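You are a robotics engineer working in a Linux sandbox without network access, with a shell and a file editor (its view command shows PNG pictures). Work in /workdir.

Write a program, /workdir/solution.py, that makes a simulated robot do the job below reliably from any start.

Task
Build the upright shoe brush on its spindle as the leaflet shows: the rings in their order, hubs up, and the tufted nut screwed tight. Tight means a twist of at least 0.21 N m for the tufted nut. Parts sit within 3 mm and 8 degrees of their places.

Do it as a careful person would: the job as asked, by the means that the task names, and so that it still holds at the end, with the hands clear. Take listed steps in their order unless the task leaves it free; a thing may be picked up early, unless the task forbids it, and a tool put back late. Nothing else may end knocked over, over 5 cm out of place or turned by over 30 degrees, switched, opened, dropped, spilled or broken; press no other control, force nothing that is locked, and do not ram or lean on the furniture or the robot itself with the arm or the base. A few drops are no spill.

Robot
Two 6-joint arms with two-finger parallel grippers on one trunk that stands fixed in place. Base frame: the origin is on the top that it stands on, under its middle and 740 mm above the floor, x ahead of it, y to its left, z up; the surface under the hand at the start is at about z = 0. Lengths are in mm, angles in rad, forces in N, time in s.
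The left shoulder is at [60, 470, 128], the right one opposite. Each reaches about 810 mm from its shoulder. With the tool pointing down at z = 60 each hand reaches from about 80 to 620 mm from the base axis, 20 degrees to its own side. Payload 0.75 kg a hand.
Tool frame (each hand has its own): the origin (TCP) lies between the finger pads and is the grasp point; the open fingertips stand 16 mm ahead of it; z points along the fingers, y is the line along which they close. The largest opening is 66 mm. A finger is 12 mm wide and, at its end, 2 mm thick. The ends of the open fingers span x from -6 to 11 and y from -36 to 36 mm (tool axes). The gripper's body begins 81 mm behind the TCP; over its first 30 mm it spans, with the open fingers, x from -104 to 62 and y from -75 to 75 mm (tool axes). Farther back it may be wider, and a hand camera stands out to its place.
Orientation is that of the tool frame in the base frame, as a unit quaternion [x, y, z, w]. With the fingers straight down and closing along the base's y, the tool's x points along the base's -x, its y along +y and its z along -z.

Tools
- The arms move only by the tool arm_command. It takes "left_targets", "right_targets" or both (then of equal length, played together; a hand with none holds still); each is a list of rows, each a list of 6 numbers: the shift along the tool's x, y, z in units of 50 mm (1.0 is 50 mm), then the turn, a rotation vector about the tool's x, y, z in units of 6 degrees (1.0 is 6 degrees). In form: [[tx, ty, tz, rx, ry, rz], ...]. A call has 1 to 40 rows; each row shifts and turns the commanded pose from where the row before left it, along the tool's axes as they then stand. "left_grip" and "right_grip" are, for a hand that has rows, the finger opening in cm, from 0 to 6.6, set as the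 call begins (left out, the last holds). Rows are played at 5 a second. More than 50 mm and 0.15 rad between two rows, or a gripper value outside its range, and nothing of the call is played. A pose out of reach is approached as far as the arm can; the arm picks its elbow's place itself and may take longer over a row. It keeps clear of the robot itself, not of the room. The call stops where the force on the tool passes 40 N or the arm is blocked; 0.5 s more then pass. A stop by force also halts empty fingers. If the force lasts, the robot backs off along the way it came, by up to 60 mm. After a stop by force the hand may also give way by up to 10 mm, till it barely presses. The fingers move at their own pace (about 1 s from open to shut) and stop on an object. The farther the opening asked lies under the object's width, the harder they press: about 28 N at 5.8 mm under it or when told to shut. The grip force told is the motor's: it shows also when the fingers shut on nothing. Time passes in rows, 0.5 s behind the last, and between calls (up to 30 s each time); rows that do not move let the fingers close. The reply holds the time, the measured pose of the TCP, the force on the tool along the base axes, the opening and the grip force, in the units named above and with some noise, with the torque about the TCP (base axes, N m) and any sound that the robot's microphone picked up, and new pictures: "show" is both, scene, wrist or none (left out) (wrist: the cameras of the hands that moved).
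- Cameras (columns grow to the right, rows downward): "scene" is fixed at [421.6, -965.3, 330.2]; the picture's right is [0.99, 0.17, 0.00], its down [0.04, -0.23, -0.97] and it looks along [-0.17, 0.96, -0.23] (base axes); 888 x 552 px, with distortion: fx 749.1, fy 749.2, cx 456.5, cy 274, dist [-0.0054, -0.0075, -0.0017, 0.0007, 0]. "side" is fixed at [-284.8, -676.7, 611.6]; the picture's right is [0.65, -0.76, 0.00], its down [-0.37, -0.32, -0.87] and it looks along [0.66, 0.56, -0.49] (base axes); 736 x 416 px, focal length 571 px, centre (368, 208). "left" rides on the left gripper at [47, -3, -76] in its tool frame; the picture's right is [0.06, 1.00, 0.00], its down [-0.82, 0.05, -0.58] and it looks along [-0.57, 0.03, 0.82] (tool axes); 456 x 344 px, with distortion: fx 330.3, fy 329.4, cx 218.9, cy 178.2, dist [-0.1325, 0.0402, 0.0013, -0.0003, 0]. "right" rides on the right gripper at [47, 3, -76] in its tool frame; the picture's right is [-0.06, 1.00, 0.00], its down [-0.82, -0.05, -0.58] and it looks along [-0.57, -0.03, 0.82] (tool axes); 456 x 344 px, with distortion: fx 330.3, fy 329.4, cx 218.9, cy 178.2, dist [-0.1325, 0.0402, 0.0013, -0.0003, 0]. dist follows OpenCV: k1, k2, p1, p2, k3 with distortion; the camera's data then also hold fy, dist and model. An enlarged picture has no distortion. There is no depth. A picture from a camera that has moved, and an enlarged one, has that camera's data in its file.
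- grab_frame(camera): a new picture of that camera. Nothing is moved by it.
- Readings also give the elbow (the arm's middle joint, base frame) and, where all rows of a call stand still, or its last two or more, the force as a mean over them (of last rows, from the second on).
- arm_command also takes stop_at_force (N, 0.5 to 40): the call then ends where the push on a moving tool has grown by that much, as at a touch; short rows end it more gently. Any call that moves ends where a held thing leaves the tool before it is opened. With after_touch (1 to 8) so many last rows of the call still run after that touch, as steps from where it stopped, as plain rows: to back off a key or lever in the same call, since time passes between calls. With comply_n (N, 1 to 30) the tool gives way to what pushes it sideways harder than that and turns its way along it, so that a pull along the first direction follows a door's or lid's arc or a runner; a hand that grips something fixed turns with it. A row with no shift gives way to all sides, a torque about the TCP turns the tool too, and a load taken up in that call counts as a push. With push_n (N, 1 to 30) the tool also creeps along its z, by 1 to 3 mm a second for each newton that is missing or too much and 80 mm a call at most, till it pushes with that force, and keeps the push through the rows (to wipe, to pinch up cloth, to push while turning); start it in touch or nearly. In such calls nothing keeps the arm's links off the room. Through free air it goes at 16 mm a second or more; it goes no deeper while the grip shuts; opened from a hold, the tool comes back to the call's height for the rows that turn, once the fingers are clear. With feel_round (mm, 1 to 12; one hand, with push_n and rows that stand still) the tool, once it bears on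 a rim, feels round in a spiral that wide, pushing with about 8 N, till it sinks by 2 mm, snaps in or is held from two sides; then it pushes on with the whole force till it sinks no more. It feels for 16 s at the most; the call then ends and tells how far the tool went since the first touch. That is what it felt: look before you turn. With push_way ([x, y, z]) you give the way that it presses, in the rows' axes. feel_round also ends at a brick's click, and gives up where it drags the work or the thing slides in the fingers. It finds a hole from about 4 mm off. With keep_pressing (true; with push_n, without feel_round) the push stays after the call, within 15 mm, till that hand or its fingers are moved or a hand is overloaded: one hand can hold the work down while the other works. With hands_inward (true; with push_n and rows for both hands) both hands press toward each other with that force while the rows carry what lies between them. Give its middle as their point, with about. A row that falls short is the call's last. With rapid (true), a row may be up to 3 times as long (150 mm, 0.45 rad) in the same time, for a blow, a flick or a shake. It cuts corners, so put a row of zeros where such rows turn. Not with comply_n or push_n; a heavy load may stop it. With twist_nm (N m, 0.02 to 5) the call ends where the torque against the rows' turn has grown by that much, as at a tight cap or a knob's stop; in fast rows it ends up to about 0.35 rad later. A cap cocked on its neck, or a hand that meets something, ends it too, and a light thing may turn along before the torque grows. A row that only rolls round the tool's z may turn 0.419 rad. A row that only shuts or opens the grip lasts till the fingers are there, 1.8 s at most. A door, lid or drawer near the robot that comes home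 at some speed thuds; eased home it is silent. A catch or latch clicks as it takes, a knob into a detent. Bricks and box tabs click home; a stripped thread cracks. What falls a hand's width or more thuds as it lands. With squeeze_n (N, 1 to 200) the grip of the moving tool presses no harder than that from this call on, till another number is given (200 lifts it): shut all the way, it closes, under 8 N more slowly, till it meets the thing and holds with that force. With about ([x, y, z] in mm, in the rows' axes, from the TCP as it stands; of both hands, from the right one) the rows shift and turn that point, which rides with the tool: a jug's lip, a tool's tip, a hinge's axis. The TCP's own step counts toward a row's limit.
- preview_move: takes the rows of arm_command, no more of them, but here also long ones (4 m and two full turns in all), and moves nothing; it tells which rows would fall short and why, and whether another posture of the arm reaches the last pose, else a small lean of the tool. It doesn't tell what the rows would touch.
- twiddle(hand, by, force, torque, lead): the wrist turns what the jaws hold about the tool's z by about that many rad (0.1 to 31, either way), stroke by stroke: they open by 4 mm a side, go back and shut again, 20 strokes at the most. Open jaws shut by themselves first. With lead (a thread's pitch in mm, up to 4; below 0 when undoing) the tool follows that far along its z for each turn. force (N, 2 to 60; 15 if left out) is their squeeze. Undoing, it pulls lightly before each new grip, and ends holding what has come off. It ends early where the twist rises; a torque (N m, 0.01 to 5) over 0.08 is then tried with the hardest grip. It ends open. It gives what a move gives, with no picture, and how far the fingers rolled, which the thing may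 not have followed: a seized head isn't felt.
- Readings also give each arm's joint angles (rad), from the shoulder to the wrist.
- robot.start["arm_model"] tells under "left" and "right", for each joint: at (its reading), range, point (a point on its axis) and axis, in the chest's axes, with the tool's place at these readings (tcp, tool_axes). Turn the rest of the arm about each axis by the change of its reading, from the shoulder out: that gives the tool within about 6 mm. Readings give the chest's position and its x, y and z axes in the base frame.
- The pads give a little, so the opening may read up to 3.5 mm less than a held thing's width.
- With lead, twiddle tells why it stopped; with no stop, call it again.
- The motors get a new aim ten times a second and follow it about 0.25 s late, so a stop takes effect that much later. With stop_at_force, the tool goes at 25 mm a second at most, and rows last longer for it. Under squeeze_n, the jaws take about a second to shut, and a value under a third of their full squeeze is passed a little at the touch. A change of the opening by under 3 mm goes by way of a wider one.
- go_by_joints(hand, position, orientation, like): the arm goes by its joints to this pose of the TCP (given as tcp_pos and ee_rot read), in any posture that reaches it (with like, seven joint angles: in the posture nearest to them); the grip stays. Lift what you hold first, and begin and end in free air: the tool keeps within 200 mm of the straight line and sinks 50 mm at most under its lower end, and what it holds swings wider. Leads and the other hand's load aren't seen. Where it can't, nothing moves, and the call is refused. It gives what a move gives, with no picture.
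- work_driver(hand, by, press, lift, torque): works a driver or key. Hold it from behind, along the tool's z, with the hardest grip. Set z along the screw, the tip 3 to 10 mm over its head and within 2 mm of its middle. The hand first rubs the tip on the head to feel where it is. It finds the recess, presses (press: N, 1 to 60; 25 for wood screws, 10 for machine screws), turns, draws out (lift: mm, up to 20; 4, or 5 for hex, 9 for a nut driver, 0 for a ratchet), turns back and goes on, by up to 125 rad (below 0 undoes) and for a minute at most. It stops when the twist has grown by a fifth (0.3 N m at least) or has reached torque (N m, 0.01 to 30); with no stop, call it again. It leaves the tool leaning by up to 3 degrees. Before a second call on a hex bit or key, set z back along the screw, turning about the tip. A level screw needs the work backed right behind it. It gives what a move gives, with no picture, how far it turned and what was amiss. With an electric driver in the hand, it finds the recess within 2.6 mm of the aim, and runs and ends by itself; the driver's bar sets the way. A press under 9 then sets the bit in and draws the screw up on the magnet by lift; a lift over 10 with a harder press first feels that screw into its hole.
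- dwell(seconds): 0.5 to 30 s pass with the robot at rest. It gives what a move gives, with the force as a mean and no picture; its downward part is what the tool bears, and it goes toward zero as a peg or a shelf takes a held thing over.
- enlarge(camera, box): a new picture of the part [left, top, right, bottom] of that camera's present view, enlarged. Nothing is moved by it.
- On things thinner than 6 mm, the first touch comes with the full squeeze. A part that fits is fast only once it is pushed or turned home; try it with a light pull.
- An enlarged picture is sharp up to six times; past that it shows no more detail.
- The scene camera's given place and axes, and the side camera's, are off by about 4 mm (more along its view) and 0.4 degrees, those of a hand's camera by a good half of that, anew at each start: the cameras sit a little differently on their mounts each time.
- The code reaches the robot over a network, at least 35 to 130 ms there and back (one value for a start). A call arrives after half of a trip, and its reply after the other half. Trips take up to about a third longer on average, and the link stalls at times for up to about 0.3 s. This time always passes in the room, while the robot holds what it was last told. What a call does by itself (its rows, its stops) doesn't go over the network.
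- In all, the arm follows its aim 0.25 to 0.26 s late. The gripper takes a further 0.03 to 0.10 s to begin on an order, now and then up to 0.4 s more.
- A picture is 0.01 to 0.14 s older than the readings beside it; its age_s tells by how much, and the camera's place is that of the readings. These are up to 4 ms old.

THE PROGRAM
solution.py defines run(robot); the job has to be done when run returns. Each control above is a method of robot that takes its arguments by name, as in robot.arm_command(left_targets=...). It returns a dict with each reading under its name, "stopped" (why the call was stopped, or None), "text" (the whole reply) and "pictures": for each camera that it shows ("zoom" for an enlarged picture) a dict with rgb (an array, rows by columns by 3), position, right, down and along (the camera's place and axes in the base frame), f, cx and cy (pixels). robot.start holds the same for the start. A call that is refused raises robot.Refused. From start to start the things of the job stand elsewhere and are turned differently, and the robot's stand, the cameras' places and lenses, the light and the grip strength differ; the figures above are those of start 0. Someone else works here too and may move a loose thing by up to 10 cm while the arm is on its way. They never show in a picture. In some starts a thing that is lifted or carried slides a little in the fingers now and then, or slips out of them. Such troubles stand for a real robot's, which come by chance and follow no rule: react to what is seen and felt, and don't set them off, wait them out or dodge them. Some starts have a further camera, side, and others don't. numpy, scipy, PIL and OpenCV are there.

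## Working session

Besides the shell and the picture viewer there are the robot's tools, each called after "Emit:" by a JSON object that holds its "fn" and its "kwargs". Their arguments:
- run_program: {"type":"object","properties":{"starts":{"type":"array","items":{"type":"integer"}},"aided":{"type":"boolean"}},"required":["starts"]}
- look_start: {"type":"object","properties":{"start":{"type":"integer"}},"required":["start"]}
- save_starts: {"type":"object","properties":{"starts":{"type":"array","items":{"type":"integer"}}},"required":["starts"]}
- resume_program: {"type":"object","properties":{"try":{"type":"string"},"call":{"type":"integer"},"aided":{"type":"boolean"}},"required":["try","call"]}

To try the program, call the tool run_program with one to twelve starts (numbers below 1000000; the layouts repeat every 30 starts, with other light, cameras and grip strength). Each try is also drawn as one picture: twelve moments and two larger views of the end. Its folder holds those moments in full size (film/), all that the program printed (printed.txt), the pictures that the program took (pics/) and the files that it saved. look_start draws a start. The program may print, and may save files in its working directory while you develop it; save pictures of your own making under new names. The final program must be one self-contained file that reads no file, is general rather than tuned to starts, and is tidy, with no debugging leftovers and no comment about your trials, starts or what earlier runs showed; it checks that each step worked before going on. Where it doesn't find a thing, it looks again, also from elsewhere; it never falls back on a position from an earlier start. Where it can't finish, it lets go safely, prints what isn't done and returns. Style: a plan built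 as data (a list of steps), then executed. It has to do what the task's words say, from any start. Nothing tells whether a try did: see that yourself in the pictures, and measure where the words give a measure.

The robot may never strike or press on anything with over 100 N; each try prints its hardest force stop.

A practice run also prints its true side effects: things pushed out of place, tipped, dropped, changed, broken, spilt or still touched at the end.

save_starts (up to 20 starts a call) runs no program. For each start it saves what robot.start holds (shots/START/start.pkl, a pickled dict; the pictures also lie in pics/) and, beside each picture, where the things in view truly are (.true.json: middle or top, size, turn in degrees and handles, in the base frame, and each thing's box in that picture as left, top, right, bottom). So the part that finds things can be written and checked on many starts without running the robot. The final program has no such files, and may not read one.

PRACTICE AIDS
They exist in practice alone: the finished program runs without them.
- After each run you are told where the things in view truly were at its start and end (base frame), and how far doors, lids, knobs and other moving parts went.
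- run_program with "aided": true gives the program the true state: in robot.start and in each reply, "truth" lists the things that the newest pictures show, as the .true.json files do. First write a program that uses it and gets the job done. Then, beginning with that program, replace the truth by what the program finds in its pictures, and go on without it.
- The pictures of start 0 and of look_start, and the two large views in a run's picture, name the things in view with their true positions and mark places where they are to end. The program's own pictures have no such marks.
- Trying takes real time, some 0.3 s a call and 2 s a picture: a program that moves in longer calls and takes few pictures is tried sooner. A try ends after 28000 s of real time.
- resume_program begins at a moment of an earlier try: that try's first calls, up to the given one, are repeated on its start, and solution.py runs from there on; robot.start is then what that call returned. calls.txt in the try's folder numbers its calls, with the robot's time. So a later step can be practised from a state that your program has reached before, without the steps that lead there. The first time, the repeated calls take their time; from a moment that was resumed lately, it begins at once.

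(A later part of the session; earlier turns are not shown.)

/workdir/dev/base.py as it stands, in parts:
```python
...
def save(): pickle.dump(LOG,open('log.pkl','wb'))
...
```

View /workdir/view/a.png

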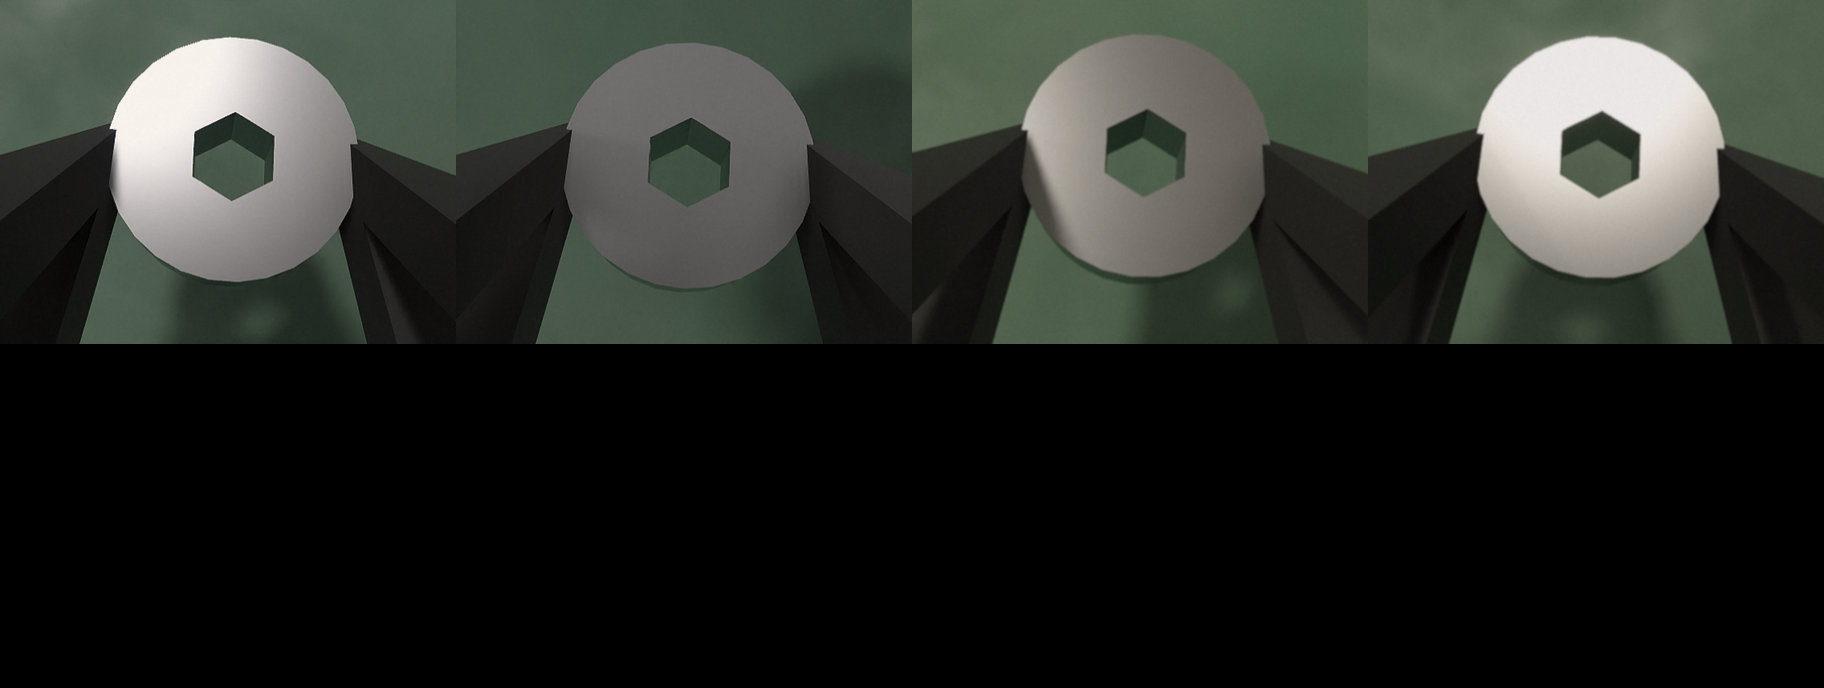

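Emit:
{"fn": "run_program", "kwargs": {"starts": [300,303,307,310,312,314,315,317,318]}}

```text
start 300: the program ran to its end; ended at 611 s after 496 calls; force stops 0; side effects: none; picture: runs/036_start300/film.png
truly, at the start (base frame, mm): brush spindle middle [419.0, 84.0, 100.0], turned 6.0 degrees; drive collar middle [194.0, -206.0, 7.0], turned -75.0 degrees; stiff brush ring middle [311.0, -259.0, 12.0], turned 21.0 degrees; fibre brush ring middle [146.0, -31.0, 12.0], turned 122.0 degrees; stiff brush ring middle [536.0, 185.0, 12.0], turned -95.0 degrees; soft brush ring middle [245.0, -62.0, 12.0], turned -144.0 degrees; fibre brush ring middle [180.0, -331.0, 12.0], turned 50.0 degrees; soft brush ring middle [250.0, 197.0, 12.0], turned -151.0 degrees; clamp washer middle [285.0, -135.0, 6.0], turned -171.0 degrees; tufted nut middle [322.0, -83.0, 16.0], turned 88.0 degrees; leaflet middle [535.0, -310.0, 133.0], turned -99.0 degrees
truly, at the end (base frame, mm): brush spindle middle [376.0, 112.0, 100.0], turned -11.0 degrees; drive collar middle [376.0, 112.0, 33.0], turned 109.0 degrees; stiff brush ring middle [377.0, 112.0, 51.0], turned -131.0 degrees; fibre brush ring middle [377.0, 113.0, 143.0], turned 109.0 degrees; stiff brush ring middle [377.0, 113.0, 97.0], turned -131.0 degrees; soft brush ring middle [376.0, 112.0, 166.0], turned -130.0 degrees; fibre brush ring middle [376.0, 112.0, 74.0], turned -131.0 degrees; soft brush ring middle [376.0, 112.0, 120.0], turned -11.0 degrees; clamp washer middle [376.0, 112.0, 183.0], turned 169.0 degrees; tufted nut middle [376.0, 112.0, 204.0], turned 76.0 degrees; leaflet middle [535.0, -310.0, 133.0], turned -99.0 degrees
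the tufted nut took a twist of 0.37 N m after 6.2 turns

start 303: the program ran to its end; ended at 617 s after 495 calls; force stops 0; side effects: none; picture: runs/036_start303/film.png
truly, at the start (base frame, mm): brush spindle middle [233.0, -27.0, 100.0], turned -85.0 degrees; drive collar middle [215.0, -207.0, 7.0], turned -3.0 degrees; stiff brush ring middle [140.0, -160.0, 12.0], turned -90.0 degrees; fibre brush ring middle [230.0, 152.0, 12.0], turned 178.0 degrees; stiff brush ring middle [329.0, 253.0, 12.0], turned -100.0 degrees; soft brush ring middle [24.0, -187.0, 12.0], turned 69.0 degrees; fibre brush ring middle [77.0, 74.0, 12.0], turned -99.0 degrees; soft brush ring middle [98.0, -70.0, 12.0], turned -88.0 degrees; clamp washer middle [380.0, 145.0, 6.0], turned 90.0 degrees; tufted nut middle [21.0, 212.0, 16.0], turned 102.0 degrees; leaflet middle [437.0, -258.0, 133.0], turned -98.0 degrees
truly, at the end (base frame, mm): brush spindle middle [234.0, -29.0, 100.0], turned -87.0 degrees; drive collar middle [233.0, -29.0, 33.0], turned 153.0 degrees; stiff brush ring middle [233.0, -29.0, 51.0], turned -148.0 degrees; fibre brush ring middle [233.0, -29.0, 143.0], turned 92.0 degrees; stiff brush ring middle [233.0, -29.0, 97.0], turned 92.0 degrees; soft brush ring middle [234.0, -29.0, 120.0], turned -27.0 degrees; fibre brush ring middle [233.0, -29.0, 74.0], turned -148.0 degrees; soft brush ring middle [234.0, -29.0, 166.0], turned -88.0 degrees; clamp washer middle [233.0, -29.0, 183.0], turned -89.0 degrees; tufted nut middle [234.0, -29.0, 204.0], turned 100.0 degrees; leaflet middle [437.0, -258.0, 133.0], turned -98.0 degrees
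put on the fibre ring: the fibre ring has slid in the fingers
start the tufted nut: the tufted nut caught on the spindle's tip
start the tufted nut: the tufted nut slipped out of the fingers
the tufted nut took a twist of 0.37 N m after 6.1 turns

start 307: the program ran to its end; ended at 545 s after 463 calls; force stops 0; side effects: none; picture: runs/036_start307/film.png
truly, at the start (base frame, mm): brush spindle middle [499.0, 84.0, 100.0], turned -42.0 degrees; drive collar middle [228.0, 21.0, 7.0], turned -63.0 degrees; stiff brush ring middle [318.0, -113.0, 12.0], turned -30.0 degrees; fibre brush ring middle [132.0, 246.0, 12.0], turned -51.0 degrees; stiff brush ring middle [517.0, 262.0, 12.0], turned 94.0 degrees; soft brush ring middle [410.0, -71.0, 12.0], turned -106.0 degrees; fibre brush ring middle [302.0, -323.0, 12.0], turned -112.0 degrees; soft brush ring middle [344.0, 78.0, 12.0], turned 109.0 degrees; clamp washer middle [373.0, 311.0, 6.0], turned 132.0 degrees; tufted nut middle [365.0, 223.0, 16.0], turned 80.0 degrees; leaflet middle [585.0, -279.0, 133.0], turned -98.0 degrees
truly, at the end (base frame, mm): brush spindle middle [440.0, 140.0, 100.0], turned -45.0 degrees; drive collar middle [439.0, 140.0, 33.0], turned 14.0 degrees; stiff brush ring middle [440.0, 140.0, 97.0], turned 14.0 degrees; fibre brush ring middle [440.0, 140.0, 143.0], turned -166.0 degrees; stiff brush ring middle [439.0, 140.0, 51.0], turned 75.0 degrees; soft brush ring middle [439.0, 140.0, 166.0], turned -106.0 degrees; fibre brush ring middle [439.0, 140.0, 74.0], turned -41.0 degrees; soft brush ring middle [439.0, 140.0, 120.0], turned 13.0 degrees; clamp washer middle [440.0, 140.0, 183.0], turned -108.0 degrees; tufted nut middle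 [440.0, 140.0, 204.0], turned 77.0 degrees; leaflet middle [585.0, -279.0, 133.0], turned -98.0 degrees
the tufted nut took a twist of 0.38 N m after 6.1 turns

start 310: the program ran to its end; ended at 621 s after 506 calls; force stops 0; side effects: none; picture: runs/036_start310/film.png
truly, at the start (base frame, mm): brush spindle middle [453.0, 98.0, 100.0], turned -92.0 degrees; drive collar middle [247.0, -67.0, 7.0], turned 168.0 degrees; stiff brush ring middle [375.0, -311.0, 12.0], turned -65.0 degrees; fibre brush ring middle [450.0, 260.0, 12.0], turned 117.0 degrees; stiff brush ring middle [369.0, 284.0, 12.0], turned 93.0 degrees; soft brush ring middle [258.0, 154.0, 12.0], turned 22.0 degrees; fibre brush ring middle [111.0, -189.0, 12.0], turned -156.0 degrees; soft brush ring middle [282.0, 57.0, 12.0], turned 143.0 degrees; clamp washer middle [471.0, -42.0, 6.0], turned 162.0 degrees; tufted nut middle [266.0, 268.0, 16.0], turned 146.0 degrees; leaflet middle [550.0, -327.0, 133.0], turned -88.0 degrees
truly, at the end (base frame, mm): brush spindle middle [423.0, 128.0, 100.0], turned -94.0 degrees; drive collar middle [422.0, 128.0, 33.0], turned -154.0 degrees; stiff brush ring middle [423.0, 128.0, 97.0], turned -94.0 degrees; fibre brush ring middle [423.0, 128.0, 74.0], turned -34.0 degrees; stiff brush ring middle [423.0, 128.0, 51.0], turned -153.0 degrees; soft brush ring middle [422.0, 128.0, 120.0], turned -96.0 degrees; fibre brush ring middle [422.0, 128.0, 143.0], turned -94.0 degrees; soft brush ring middle [422.0, 128.0, 166.0], turned -93.0 degrees; clamp washer middle [423.0, 128.0, 183.0], turned 144.0 degrees; tufted nut middle [423.0, 128.0, 204.0], turned 59.0 degrees; leaflet middle [550.0, -327.0, 133.0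], turned -88.0 degrees
the tufted nut took a twist of 0.32 N m after 6.1 turns

start 312: the program ran to its end; ended at 789 s after 610 calls; force stops 0; side effects: none; picture: runs/036_start312/film.png
truly, at the start (base frame, mm): brush spindle middle [377.0, -73.0, 100.0], turned 163.0 degrees; drive collar middle [336.0, -314.0, 7.0], turned -40.0 degrees; stiff brush ring middle [366.0, -227.0, 12.0], turned -152.0 degrees; fibre brush ring middle [316.0, 239.0, 12.0], turned 148.0 degrees; stiff brush ring middle [461.0, 173.0, 12.0], turned -47.0 degrees; soft brush ring middle [261.0, -263.0, 12.0], turned -6.0 degrees; fibre brush ring middle [199.0, -87.0, 12.0], turned -54.0 degrees; soft brush ring middle [166.0, 47.0, 12.0], turned 115.0 degrees; clamp washer middle [448.0, 85.0, 6.0], turned -29.0 degrees; tufted nut middle [264.0, 39.0, 16.0], turned -73.0 degrees; leaflet middle [599.0, -248.0, 133.0], turned -100.0 degrees
truly, at the end (base frame, mm): brush spindle middle [402.0, -98.0, 100.0], turned 164.0 degrees; drive collar middle [402.0, -99.0, 33.0], turned 104.0 degrees; stiff brush ring middle [402.0, -98.0, 51.0], turned 104.0 degrees; fibre brush ring middle [402.0, -98.0, 143.0], turned 102.0 degrees; stiff brush ring middle [402.0, -98.0, 97.0], turned 104.0 degrees; soft brush ring middle [402.0, -98.0, 166.0], turned -136.0 degrees; fibre brush ring middle [402.0, -98.0, 74.0], turned 43.0 degrees; soft brush ring middle [402.0, -98.0, 120.0], turned 42.0 degrees; clamp washer middle [402.0, -98.0, 183.0], turned 160.0 degrees; tufted nut middle [402.0, -98.0, 204.0], turned -157.0 degrees; leaflet middle [599.0, -248.0, 133.0], turned -100.0 degrees
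make the spindle ready: the spindle's tip is not to be made out
make the spindle ready: the spindle is not where it was seen
put on the stiff ring: the stiff ring has slid in the fingers
put on the clamp washer: the clamp washer slipped out of the fingers
put on the clamp washer: the clamp washer slipped out of the fingers
the tufted nut took a twist of 0.34 N m after 6.1 turns

start 314: the program ran to its end; ended at 637 s after 545 calls; force stops 0; side effects: none; picture: runs/036_start314/film.png
truly, at the start (base frame, mm): brush spindle middle [334.0, -15.0, 100.0], turned -117.0 degrees; drive collar middle [157.0, -32.0, 7.0], turned 4.0 degrees; stiff brush ring middle [116.0, -155.0, 12.0], turned 45.0 degrees; fibre brush ring middle [460.0, 46.0, 12.0], turned 171.0 degrees; stiff brush ring middle [456.0, 315.0, 12.0], turned -169.0 degrees; soft brush ring middle [325.0, 148.0, 12.0], turned -64.0 degrees; fibre brush ring middle [324.0, -304.0, 12.0], turned -110.0 degrees; soft brush ring middle [168.0, 143.0, 12.0], turned -84.0 degrees; clamp washer middle [458.0, 190.0, 6.0], turned 147.0 degrees; tufted nut middle [312.0, -131.0, 16.0], turned 98.0 degrees; leaflet middle [539.0, -234.0, 133.0], turned -88.0 degrees
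truly, at the end (base frame, mm): brush spindle middle [328.0, 46.0, 100.0], turned -116.0 degrees; drive collar middle [327.0, 45.0, 33.0], turned 4.0 degrees; stiff brush ring middle [328.0, 46.0, 51.0], turned -176.0 degrees; fibre brush ring middle [328.0, 45.0, 143.0], turned -178.0 degrees; stiff brush ring middle [328.0, 45.0, 97.0], turned -56.0 degrees; soft brush ring middle [327.0, 45.0, 120.0], turned 3.0 degrees; fibre brush ring middle [327.0, 45.0, 74.0], turned 64.0 degrees; soft brush ring middle [328.0, 45.0, 166.0], turned 63.0 degrees; clamp washer middle [327.0, 45.0, 183.0], turned -177.0 degrees; tufted nut middle [328.0, 46.0, 204.0], turned 124.0 degrees; leaflet middle [539.0, -234.0, 133.0], turned -88.0 degrees
make the spindle ready: the spindle's tip is not to be made out
make the spindle ready: the spindle is not where it was seen
the tufted nut took a twist of 0.33 N m after 6.1 turns

start 315: the program ran to its end; ended at 603 s after 493 calls; force stops 0; side effects: none; picture: runs/036_start315/film.png
truly, at the start (base frame, mm): brush spindle middle [354.0, 65.0, 100.0], turned -90.0 degrees; drive collar middle [347.0, -137.0, 7.0], turned 155.0 degrees; stiff brush ring middle [276.0, -241.0, 12.0], turned -75.0 degrees; fibre brush ring middle [231.0, 150.0, 12.0], turned -76.0 degrees; stiff brush ring middle [379.0, 295.0, 12.0], turned -115.0 degrees; soft brush ring middle [250.0, 14.0, 12.0], turned 176.0 degrees; fibre brush ring middle [131.0, -43.0, 12.0], turned -147.0 degrees; soft brush ring middle [281.0, 391.0, 12.0], turned -125.0 degrees; clamp washer middle [455.0, 187.0, 6.0], turned -151.0 degrees; tufted nut middle [545.0, 106.0, 16.0], turned -108.0 degrees; leaflet middle [556.0,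 -187.0, 133.0], turned -99.0 degrees
truly, at the end (base frame, mm): brush spindle middle [348.0, 65.0, 100.0], turned -96.0 degrees; drive collar middle [348.0, 65.0, 33.0], turned -156.0 degrees; stiff brush ring middle [348.0, 65.0, 97.0], turned -36.0 degrees; fibre brush ring middle [348.0, 65.0, 74.0], turned -157.0 degrees; stiff brush ring middle [348.0, 64.0, 51.0], turned -35.0 degrees; soft brush ring middle [348.0, 65.0, 166.0], turned 143.0 degrees; fibre brush ring middle [348.0, 64.0, 143.0], turned -97.0 degrees; soft brush ring middle [348.0, 65.0, 120.0], turned 84.0 degrees; clamp washer middle [348.0, 65.0, 183.0], turned -157.0 degrees; tufted nut middle [348.0, 65.0, 204.0], turned -147.0 degrees; leaflet middle [556.0, -187.0, 133.0], turned -99.0 degrees
put on the stiff ring: the fingers shut to 0.0 mm on the stiff ring
the tufted nut took a twist of 0.35 N m after 6.1 turns

start 317: the program ran to its end; ended at 578 s after 483 calls; force stops 0; side effects: none; picture: runs/036_start317/film.png
truly, at the start (base frame, mm): brush spindle middle [325.0, 35.0, 100.0], turned -79.0 degrees; drive collar middle [185.0, -25.0, 7.0], turned -70.0 degrees; stiff brush ring middle [318.0, -102.0, 12.0], turned -50.0 degrees; fibre brush ring middle [289.0, 167.0, 12.0], turned -137.0 degrees; stiff brush ring middle [267.0, 403.0, 12.0], turned -178.0 degrees; soft brush ring middle [158.0, -132.0, 12.0], turned 61.0 degrees; fibre brush ring middle [178.0, 117.0, 12.0], turned -154.0 degrees; soft brush ring middle [205.0, 319.0, 12.0], turned -10.0 degrees; clamp washer middle [240.0, -111.0, 6.0], turned 135.0 degrees; tufted nut middle [274.0, -255.0, 16.0], turned 127.0 degrees; leaflet middle [510.0, -274.0, 133.0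], turned -101.0 degrees
truly, at the end (base frame, mm): brush spindle middle [321.0, 35.0, 100.0], turned -84.0 degrees; drive collar middle [321.0, 35.0, 33.0], turned -24.0 degrees; stiff brush ring middle [320.0, 35.0, 97.0], turned -24.0 degrees; fibre brush ring middle [321.0, 35.0, 74.0], turned -24.0 degrees; stiff brush ring middle [321.0, 35.0, 51.0], turned -84.0 degrees; soft brush ring middle [321.0, 35.0, 120.0], turned 95.0 degrees; fibre brush ring middle [321.0, 35.0, 143.0], turned -24.0 degrees; soft brush ring middle [321.0, 35.0, 166.0], turned 96.0 degrees; clamp washer middle [321.0, 35.0, 183.0], turned -141.0 degrees; tufted nut middle [321.0, 35.0, 204.0], turned 165.0 degrees; leaflet middle [510.0, -274.0, 133.0], turned -101.0 degrees
put on the soft ring: the soft ring has slid in the fingers
the tufted nut took a twist of 0.36 N m after 6.1 turns

start 318: the program ran to its end; ended at 591 s after 479 calls; force stops 0; side effects: none; picture: runs/036_start318/film.png
truly, at the start (base frame, mm): brush spindle middle [320.0, -2.0, 100.0], turned 4.0 degrees; drive collar middle [300.0, -154.0, 7.0], turned 78.0 degrees; stiff brush ring middle [251.0, -351.0, 12.0], turned 77.0 degrees; fibre brush ring middle [467.0, 226.0, 12.0], turned -99.0 degrees; stiff brush ring middle [336.0, 275.0, 12.0], turned 155.0 degrees; soft brush ring middle [393.0, -229.0, 12.0], turned -116.0 degrees; fibre brush ring middle [129.0, -113.0, 12.0], turned 167.0 degrees; soft brush ring middle [289.0, 159.0, 12.0], turned 105.0 degrees; clamp washer middle [576.0, 171.0, 6.0], turned 73.0 degrees; tufted nut middle [363.0, 158.0, 16.0], turned 12.0 degrees; leaflet middle [563.0, -166.0, 133.0], turned -93.0 degrees
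truly, at the end (base frame, mm): brush spindle middle [306.0, -35.0, 100.0], turned -1.0 degrees; drive collar middle [306.0, -34.0, 33.0], turned 59.0 degrees; stiff brush ring middle [306.0, -35.0, 97.0], turned -115.0 degrees; fibre brush ring middle [306.0, -34.0, 74.0], turned -62.0 degrees; stiff brush ring middle [306.0, -35.0, 51.0], turned -61.0 degrees; soft brush ring middle [306.0, -35.0, 166.0], turned -1.0 degrees; fibre brush ring middle [306.0, -35.0, 143.0], turned -4.0 degrees; soft brush ring middle [306.0, -34.0, 120.0], turned -122.0 degrees; clamp washer middle [306.0, -35.0, 183.0], turned 57.0 degrees; tufted nut middle [306.0, -35.0, 204.0], turned -142.0 degrees; leaflet middle [563.0, -166.0, 133.0], turned -93.0 degrees
the tufted nut took a twist of 0.38 N m after 6.2 turns
```

```bash
cd /workdir && cmp solution.py keep/sol035.py && wc -l solution.py && ls runs | tail -3 && ls runs/036 && ls runs/036/* | head -40
```

```text
1767 solution.py
036_start315
036_start317
036_start318ls: cannot access 'runs/036': No such file or directory
```

```bash
cd /workdir && ls -d runs/036* && ls runs/036_start300 runs/036_start300/film && python3 - <<'E'
import glob
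from PIL import Image, ImageDraw
ds=sorted(glob.glob('runs/036_start*'))
ims=[]
for d in ds:
    f=sorted(glob.glob(d+'/film/*.png'))
    im=Image.open(f[-1]).convert('RGB'); print(d,f[-1],im.size)
    ImageDraw.Draw(im).text((5,5),d,fill=(255,0,0))
    ims.append(im)
w,h=ims[0].size
s=0.75
W,H=int(w*s),int(h*s)
M=Image.new('RGB',(W*3,H*3))
for i,im in enumerate(ims): M.paste(im.resize((W,H)),((i%3)*W,(i//3)*H))
M.save('/tmp/m036.png')
E
```

```text
runs/036_start300
runs/036_start303
runs/036_start307
runs/036_start310
runs/036_start312
runs/036_start314
runs/036_start315
runs/036_start317
runs/036_start318
runs/036_start300:
calls.txt
film
film.png
pics
printed.txt
solution.py

runs/036_start300/film:
00_0s.png
01_27s.png
02_60s.png
03_84s.png
04_114s.png
05_145s.png
06_198s.png
07_248s.png
08_307s.png
09_380s.png
10_496s.png
11_611s.png
runs/036_start300 runs/036_start300/film/11_611s.png (640, 400)
runs/036_start303 runs/036_start303/film/11_617s.png (640, 400)
runs/036_start307 runs/036_start307/film/11_545s.png (640, 400)
runs/036_start310 runs/036_start310/film/11_621s.png (640, 400)
runs/036_start312 runs/036_start312/film/11_789s.png (640, 400)
runs/036_start314 runs/036_start314/film/11_637s.png (640, 400)
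runs/036_start315 runs/036_start315/film/11_603s.png (640, 400)
runs/036_start317 runs/036_start317/film/11_578s.png (640, 400)
runs/036_start318 runs/036_start318/film/11_591s.png (640, 400)
```

Emit:
{"fn": "run_program", "kwargs": {"starts": [320,322,323,324,325,326,327,328,329]}}

```text
start 320: the program ran to its end; ended at 561 s after 465 calls; force stops 0; side effects: none; picture: runs/037_start320/film.png
truly, at the start (base frame, mm): brush spindle middle [380.0, 183.0, 100.0], turned 96.0 degrees; drive collar middle [147.0, 15.0, 7.0], turned 129.0 degrees; stiff brush ring middle [50.0, -150.0, 12.0], turned -87.0 degrees; fibre brush ring middle [107.0, 236.0, 12.0], turned -40.0 degrees; stiff brush ring middle [342.0, 412.0, 12.0], turned 166.0 degrees; soft brush ring middle [217.0, 96.0, 12.0], turned -9.0 degrees; fibre brush ring middle [157.0, -167.0, 12.0], turned -58.0 degrees; soft brush ring middle [152.0, 364.0, 12.0], turned -170.0 degrees; clamp washer middle [341.0, 62.0, 6.0], turned -127.0 degrees; tufted nut middle [117.0, -64.0, 16.0], turned -95.0 degrees; leaflet middle [440.0, -209.0, 133.0], turned -100.0 degrees
truly, at the end (base frame, mm): brush spindle middle [375.0, 183.0, 100.0], turned 91.0 degrees; drive collar middle [375.0, 183.0, 33.0], turned -149.0 degrees; stiff brush ring middle [375.0, 183.0, 51.0], turned -28.0 degrees; fibre brush ring middle [375.0, 183.0, 143.0], turned 91.0 degrees; stiff brush ring middle [376.0, 183.0, 97.0], turned -149.0 degrees; soft brush ring middle [375.0, 183.0, 120.0], turned 89.0 degrees; fibre brush ring middle [375.0, 183.0, 74.0], turned -28.0 degrees; soft brush ring middle [375.0, 183.0, 166.0], turned -89.0 degrees; clamp washer middle [375.0, 183.0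, 183.0], turned -149.0 degrees; tufted nut middle [375.0, 183.0, 204.0], turned 167.0 degrees; leaflet middle [440.0, -209.0, 133.0], turned -100.0 degrees
put on the clamp washer: the clamp washer is not where it was seen
the tufted nut took a twist of 0.37 N m after 6.1 turns

start 322: the program ran to its end; ended at 532 s after 442 calls; force stops 0; side effects: none; picture: runs/037_start322/film.png
truly, at the start (base frame, mm): brush spindle middle [427.0, 135.0, 100.0], turned 88.0 degrees; drive collar middle [290.0, 142.0, 7.0], turned -63.0 degrees; stiff brush ring middle [313.0, -77.0, 12.0], turned -33.0 degrees; fibre brush ring middle [400.0, 380.0, 12.0], turned -149.0 degrees; stiff brush ring middle [373.0, 269.0, 12.0], turned 166.0 degrees; soft brush ring middle [319.0, -173.0, 12.0], turned -159.0 degrees; fibre brush ring middle [329.0, 16.0, 12.0], turned -12.0 degrees; soft brush ring middle [131.0, 30.0, 12.0], turned -122.0 degrees; clamp washer middle [286.0, 393.0, 6.0], turned 137.0 degrees; tufted nut middle [79.0, 182.0, 16.0], turned -75.0 degrees; leaflet middle [548.0, -198.0, 133.0], turned -100.0 degrees
truly, at the end (base frame, mm): brush spindle middle [427.0, 136.0, 100.0], turned 88.0 degrees; drive collar middle [427.0, 136.0, 33.0], turned -153.0 degrees; stiff brush ring middle [427.0, 136.0, 97.0], turned 27.0 degrees; fibre brush ring middle [427.0, 136.0, 143.0], turned -32.0 degrees; stiff brush ring middle [427.0, 135.0, 51.0], turned -92.0 degrees; soft brush ring middle [427.0, 136.0, 120.0], turned -93.0 degrees; fibre brush ring middle [427.0, 135.0, 74.0], turned 28.0 degrees; soft brush ring middle [427.0, 136.0, 166.0], turned 28.0 degrees; clamp washer middle [427.0, 136.0, 183.0], turned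 -33.0 degrees; tufted nut middle [427.0, 136.0, 204.0], turned -148.0 degrees; leaflet middle [548.0, -198.0, 133.0], turned -100.0 degrees
the tufted nut took a twist of 0.35 N m after 6.2 turns

start 323: the program ran to its end; ended at 738 s after 558 calls; force stops 0; side effects: none; picture: runs/037_start323/film.png
truly, at the start (base frame, mm): brush spindle middle [238.0, 19.0, 100.0], turned 67.0 degrees; drive collar middle [91.0, -148.0, 7.0], turned -27.0 degrees; stiff brush ring middle [212.0, -169.0, 12.0], turned -103.0 degrees; fibre brush ring middle [424.0, 133.0, 12.0], turned -98.0 degrees; stiff brush ring middle [386.0, 230.0, 12.0], turned 152.0 degrees; soft brush ring middle [307.0, -343.0, 12.0], turned 16.0 degrees; fibre brush ring middle [68.0, -237.0, 12.0], turned 32.0 degrees; soft brush ring middle [187.0, 317.0, 12.0], turned -47.0 degrees; clamp washer middle [208.0, 134.0, 6.0], turned -123.0 degrees; tufted nut middle [115.0, -19.0, 16.0], turned 5.0 degrees; leaflet middle [475.0, -288.0, 133.0], turned -95.0 degrees
truly, at the end (base frame, mm): brush spindle middle [231.0, 22.0, 100.0], turned 59.0 degrees; drive collar middle [231.0, 22.0, 33.0], turned -62.0 degrees; stiff brush ring middle [231.0, 23.0, 97.0], turned 179.0 degrees; fibre brush ring middle [231.0, 22.0, 143.0], turned -121.0 degrees; stiff brush ring middle [231.0, 22.0, 51.0], turned -1.0 degrees; soft brush ring middle [231.0, 22.0, 166.0], turned 119.0 degrees; fibre brush ring middle [231.0, 22.0, 74.0], turned -121.0 degrees; soft brush ring middle [231.0, 22.0, 120.0], turned -2.0 degrees; clamp washer middle [231.0, 22.0, 183.0], turned -123.0 degrees; tufted nut middle [231.0, 22.0, 204.0], turned 107.0 degrees; leaflet middle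 [475.0, -288.0, 133.0], turned -95.0 degrees
put on the drive collar: the drive collar is not where it was seen
put on the drive collar: the drive collar is not to be made out between the fingers
put on the drive collar: the drive collar slipped out of the fingers
put on the stiff ring: the stiff ring is not where it was seen
the tufted nut took a twist of 0.36 N m after 6.1 turns

start 324: the program ran to its end; ended at 675 s after 523 calls; force stops 0; side effects: none; picture: runs/037_start324/film.png
truly, at the start (base frame, mm): brush spindle middle [436.0, 41.0, 100.0], turned 54.0 degrees; drive collar middle [253.0, -151.0, 7.0], turned -63.0 degrees; stiff brush ring middle [304.0, -256.0, 12.0], turned 161.0 degrees; fibre brush ring middle [314.0, 256.0, 12.0], turned -106.0 degrees; stiff brush ring middle [277.0, 160.0, 12.0], turned -148.0 degrees; soft brush ring middle [259.0, 7.0, 12.0], turned -59.0 degrees; fibre brush ring middle [128.0, -187.0, 12.0], turned -69.0 degrees; soft brush ring middle [138.0, 8.0, 12.0], turned 168.0 degrees; clamp washer middle [192.0, -112.0, 6.0], turned -90.0 degrees; tufted nut middle [340.0, -159.0, 16.0], turned 97.0 degrees; leaflet middle [530.0, -296.0, 133.0], turned -97.0 degrees
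truly, at the end (base frame, mm): brush spindle middle [390.0, 91.0, 100.0], turned 51.0 degrees; drive collar middle [390.0, 91.0, 33.0], turned -9.0 degrees; stiff brush ring middle [390.0, 91.0, 97.0], turned -129.0 degrees; fibre brush ring middle [390.0, 91.0, 74.0], turned -9.0 degrees; stiff brush ring middle [390.0, 91.0, 51.0], turned -68.0 degrees; soft brush ring middle [390.0, 91.0, 166.0], turned -70.0 degrees; fibre brush ring middle [390.0, 91.0, 143.0], turned -70.0 degrees; soft brush ring middle [390.0, 92.0, 120.0], turned -69.0 degrees; clamp washer middle [390.0, 91.0, 183.0], turned -70.0 degrees; tufted nut middle [390.0, 91.0, 204.0], turned 101.0 degrees; leaflet middle [530.0, -296.0, 133.0], turned -97.0 degrees
put on the clamp washer: the clamp washer slipped out of the fingers
the tufted nut took a twist of 0.35 N m after 6.1 turns

start 325: the program ran to its end; ended at 640 s after 470 calls; force stops 0; side effects: none; picture: runs/037_start325/film.png
truly, at the start (base frame, mm): brush spindle middle [179.0, -2.0, 100.0], turned -160.0 degrees; drive collar middle [362.0, 167.0, 7.0], turned -53.0 degrees; stiff brush ring middle [300.0, -230.0, 12.0], turned 112.0 degrees; fibre brush ring middle [148.0, 208.0, 12.0], turned -162.0 degrees; stiff brush ring middle [246.0, 205.0, 12.0], turned 82.0 degrees; soft brush ring middle [324.0, 82.0, 12.0], turned 168.0 degrees; fibre brush ring middle [167.0, -127.0, 12.0], turned 85.0 degrees; soft brush ring middle [270.0, 291.0, 12.0], turned -90.0 degrees; clamp washer middle [78.0, 181.0, 6.0], turned 99.0 degrees; tufted nut middle [447.0, 194.0, 16.0], turned 137.0 degrees; leaflet middle [504.0, -222.0, 133.0], turned -104.0 degrees
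truly, at the end (base frame, mm): brush spindle middle [182.0, -9.0, 100.0], turned -169.0 degrees; drive collar middle [182.0, -10.0, 33.0], turned -49.0 degrees; stiff brush ring middle [183.0, -9.0, 97.0], turned -109.0 degrees; fibre brush ring middle [182.0, -9.0, 143.0], turned -111.0 degrees; stiff brush ring middle [182.0, -9.0, 51.0], turned -49.0 degrees; soft brush ring middle [182.0, -9.0, 166.0], turned -172.0 degrees; fibre brush ring middle [182.0, -10.0, 74.0], turned 11.0 degrees; soft brush ring middle [182.0, -9.0, 120.0], turned 129.0 degrees; clamp washer middle [182.0, -9.0, 183.0], turned 129.0 degrees; tufted nut middle [182.0, -9.0, 204.0], turned 100.0 degrees; leaflet middle [504.0, -222.0, 133.0], turned -104.0 degrees
put on the drive collar: the drive collar is not where it was seen
the tufted nut took a twist of 0.36 N m after 6.1 turns

start 326: the program ran to its end; ended at 650 s after 485 calls; force stops 0; side effects: none; picture: runs/037_start326/film.png
truly, at the start (base frame, mm): brush spindle middle [297.0, 85.0, 100.0], turned -87.0 degrees; drive collar middle [315.0, -194.0, 7.0], turned 87.0 degrees; stiff brush ring middle [257.0, -331.0, 12.0], turned -112.0 degrees; fibre brush ring middle [417.0, 167.0, 12.0], turned 136.0 degrees; stiff brush ring middle [258.0, 316.0, 12.0], turned -122.0 degrees; soft brush ring middle [328.0, -109.0, 12.0], turned 164.0 degrees; fibre brush ring middle [146.0, -46.0, 12.0], turned -24.0 degrees; soft brush ring middle [267.0, 408.0, 12.0], turned -59.0 degrees; clamp washer middle [472.0, 81.0, 6.0], turned -36.0 degrees; tufted nut middle [154.0, -183.0, 16.0], turned 141.0 degrees; leaflet middle [517.0, -211.0, 133.0], turned -93.0 degrees
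truly, at the end (base frame, mm): brush spindle middle [292.0, 86.0, 100.0], turned -93.0 degrees; drive collar middle [292.0, 86.0, 33.0], turned 87.0 degrees; stiff brush ring middle [292.0, 86.0, 97.0], turned -93.0 degrees; fibre brush ring middle [292.0, 86.0, 143.0], turned 147.0 degrees; stiff brush ring middle [292.0, 86.0, 51.0], turned -33.0 degrees; soft brush ring middle [292.0, 86.0, 120.0], turned -153.0 degrees; fibre brush ring middle [293.0, 86.0, 74.0], turned -33.0 degrees; soft brush ring middle [292.0, 86.0, 166.0], turned 146.0 degrees; clamp washer middle [292.0, 86.0, 183.0], turned -37.0 degrees; tufted nut middle [292.0, 86.0, 204.0], turned 147.0 degrees; leaflet middle [517.0, -211.0, 133.0], turned -93.0 degrees
put on the clamp washer: the clamp washer slipped out of the fingers
the tufted nut took a twist of 0.36 N m after 6.1 turns

start 327: the program ran to its end; ended at 689 s after 516 calls; force stops 0; side effects: none; picture: runs/037_start327/film.png
truly, at the start (base frame, mm): brush spindle middle [87.0, -157.0, 100.0], turned -17.0 degrees; drive collar middle [280.0, 18.0, 7.0], turned -75.0 degrees; stiff brush ring middle [335.0, -218.0, 12.0], turned -178.0 degrees; fibre brush ring middle [331.0, 232.0, 12.0], turned 74.0 degrees; stiff brush ring middle [443.0, 181.0, 12.0], turned -49.0 degrees; soft brush ring middle [235.0, 98.0, 12.0], turned 4.0 degrees; fibre brush ring middle [245.0, -119.0, 12.0], turned -1.0 degrees; soft brush ring middle [151.0, 162.0, 12.0], turned 36.0 degrees; clamp washer middle [566.0, 153.0, 6.0], turned 106.0 degrees; tufted nut middle [338.0, 308.0, 16.0], turned -159.0 degrees; leaflet middle [521.0, -172.0, 133.0], turned -97.0 degrees
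truly, at the end (base frame, mm): brush spindle middle [92.0, -166.0, 100.0], turned -29.0 degrees; drive collar middle [92.0, -166.0, 33.0], turned 151.0 degrees; stiff brush ring middle [92.0, -166.0, 51.0], turned 152.0 degrees; fibre brush ring middle [92.0, -166.0, 143.0], turned 149.0 degrees; stiff brush ring middle [92.0, -166.0, 97.0], turned 31.0 degrees; soft brush ring middle [92.0, -166.0, 166.0], turned 32.0 degrees; fibre brush ring middle [92.0, -166.0, 74.0], turned -28.0 degrees; soft brush ring middle [92.0, -166.0, 120.0], turned 92.0 degrees; clamp washer middle [92.0, -166.0, 183.0], turned 152.0 degrees; tufted nut middle [92.0, -166.0, 204.0], turned 136.0 degrees; leaflet middle [521.0, -172.0, 133.0], turned -97.0 degrees
put on the stiff ring: the stiff ring is not where it was seen
the tufted nut took a twist of 0.36 N m after 6.1 turns

start 328: the program ran to its end; ended at 611 s after 498 calls; force stops 0; side effects: none; picture: runs/037_start328/film.png
truly, at the start (base frame, mm): brush spindle middle [397.0, 210.0, 100.0], turned -101.0 degrees; drive collar middle [214.0, -87.0, 7.0], turned -136.0 degrees; stiff brush ring middle [339.0, -251.0, 12.0], turned 39.0 degrees; fibre brush ring middle [342.0, 44.0, 12.0], turned -76.0 degrees; stiff brush ring middle [163.0, 117.0, 12.0], turned 14.0 degrees; soft brush ring middle [300.0, -141.0, 12.0], turned 116.0 degrees; fibre brush ring middle [148.0, -234.0, 12.0], turned -177.0 degrees; soft brush ring middle [257.0, 169.0, 12.0], turned 160.0 degrees; clamp washer middle [261.0, 331.0, 6.0], turned 119.0 degrees; tufted nut middle [68.0, -65.0, 16.0], turned 130.0 degrees; leaflet middle [548.0, -198.0, 133.0], turned -100.0 degrees
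truly, at the end (base frame, mm): brush spindle middle [396.0, 210.0, 100.0], turned -102.0 degrees; drive collar middle [396.0, 210.0, 33.0], turned -162.0 degrees; stiff brush ring middle [396.0, 210.0, 97.0], turned 78.0 degrees; fibre brush ring middle [396.0, 211.0, 74.0], turned -41.0 degrees; stiff brush ring middle [396.0, 210.0, 51.0], turned 137.0 degrees; soft brush ring middle [396.0, 210.0, 166.0], turned 137.0 degrees; fibre brush ring middle [396.0, 210.0, 143.0], turned -102.0 degrees; soft brush ring middle [396.0, 210.0, 120.0], turned -103.0 degrees; clamp washer middle [396.0, 210.0, 183.0], turned 137.0 degrees; tufted nut middle [396.0, 210.0, 204.0], turned 47.0 degrees; leaflet middle [548.0, -198.0, 133.0], turned -100.0 degrees
the tufted nut took a twist of 0.36 N m after 6.4 turns

start 329: the program ran to its end; ended at 552 s after 416 calls; force stops 0; side effects: none; picture: runs/037_start329/film.png
truly, at the start (base frame, mm): brush spindle middle [275.0, 5.0, 100.0], turned -90.0 degrees; drive collar middle [97.0, 8.0, 7.0], turned 145.0 degrees; stiff brush ring middle [274.0, -332.0, 12.0], turned 149.0 degrees; fibre brush ring middle [206.0, -117.0, 12.0], turned -174.0 degrees; stiff brush ring middle [318.0, 250.0, 12.0], turned 109.0 degrees; soft brush ring middle [408.0, 63.0, 12.0], turned 94.0 degrees; fibre brush ring middle [181.0, -203.0, 12.0], turned 80.0 degrees; soft brush ring middle [211.0, 143.0, 12.0], turned -106.0 degrees; clamp washer middle [289.0, 160.0, 6.0], turned 84.0 degrees; tufted nut middle [164.0, -52.0, 16.0], turned 77.0 degrees; leaflet middle [483.0, -238.0, 133.0], turned -99.0 degrees
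truly, at the end (base frame, mm): brush spindle middle [274.0, 5.0, 100.0], turned -92.0 degrees; drive collar middle [274.0, 5.0, 33.0], turned 148.0 degrees; stiff brush ring middle [274.0, 5.0, 97.0], turned 28.0 degrees; fibre brush ring middle [273.0, 5.0, 74.0], turned 28.0 degrees; stiff brush ring middle [274.0, 5.0, 51.0], turned -33.0 degrees; soft brush ring middle [273.0, 5.0, 120.0], turned 88.0 degrees; fibre brush ring middle [273.0, 5.0, 143.0], turned -32.0 degrees; soft brush ring middle [273.0, 5.0, 166.0], turned -32.0 degrees; clamp washer middle [273.0, 5.0, 183.0], turned 148.0 degrees; tufted nut middle [274.0, 5.0, 204.0], turned -174.0 degrees; leaflet middle [483.0, -238.0, 133.0], turned -99.0 degrees
the tufted nut took a twist of 0.37 N m after 6.1 turns
```

```bash
cd /workdir && cat runs/037_start324/printed.txt; grep -n -i "slide\|drag\|into reach\|shove" solution.py | head -30; python3 - <<'E'
import glob
from PIL import Image, ImageDraw
ds=sorted(glob.glob('runs/037_start*'))
ims=[]
for d in ds:
    f=sorted(glob.glob(d+'/film/*.png'))
    im=Image.open(f[-1]).convert('RGB')
    ImageDraw.Draw(im).text((5,5),d,fill=(255,0,0))
    ims.append(im)
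W,H=ims[0].size
M=Image.new('RGB',(W*3,H*3))
for i,im in enumerate(ims): M.paste(im,((i%3)*W,(i//3)*H))
M.save('/tmp/m037.png')
E
```

```text
put on the clamp washer: the clamp washer slipped out of the fingers
the tufted nut took a twist of 0.35 N m after 6.1 turns
1391:def plan_slide(room, arm):
1404:def slide_spindle(room, arm, goal):
1405:    """Takes the spindle low down, by its shaft or its lowest ring, and slides it over the table."""
1439:    """Measures the spindle, and slides it if no hand could turn the nut on it where it stands."""
1446:        goal, blocking = plan_slide(room, arm)
1450:            slide_spindle(room, arm, goal)
```

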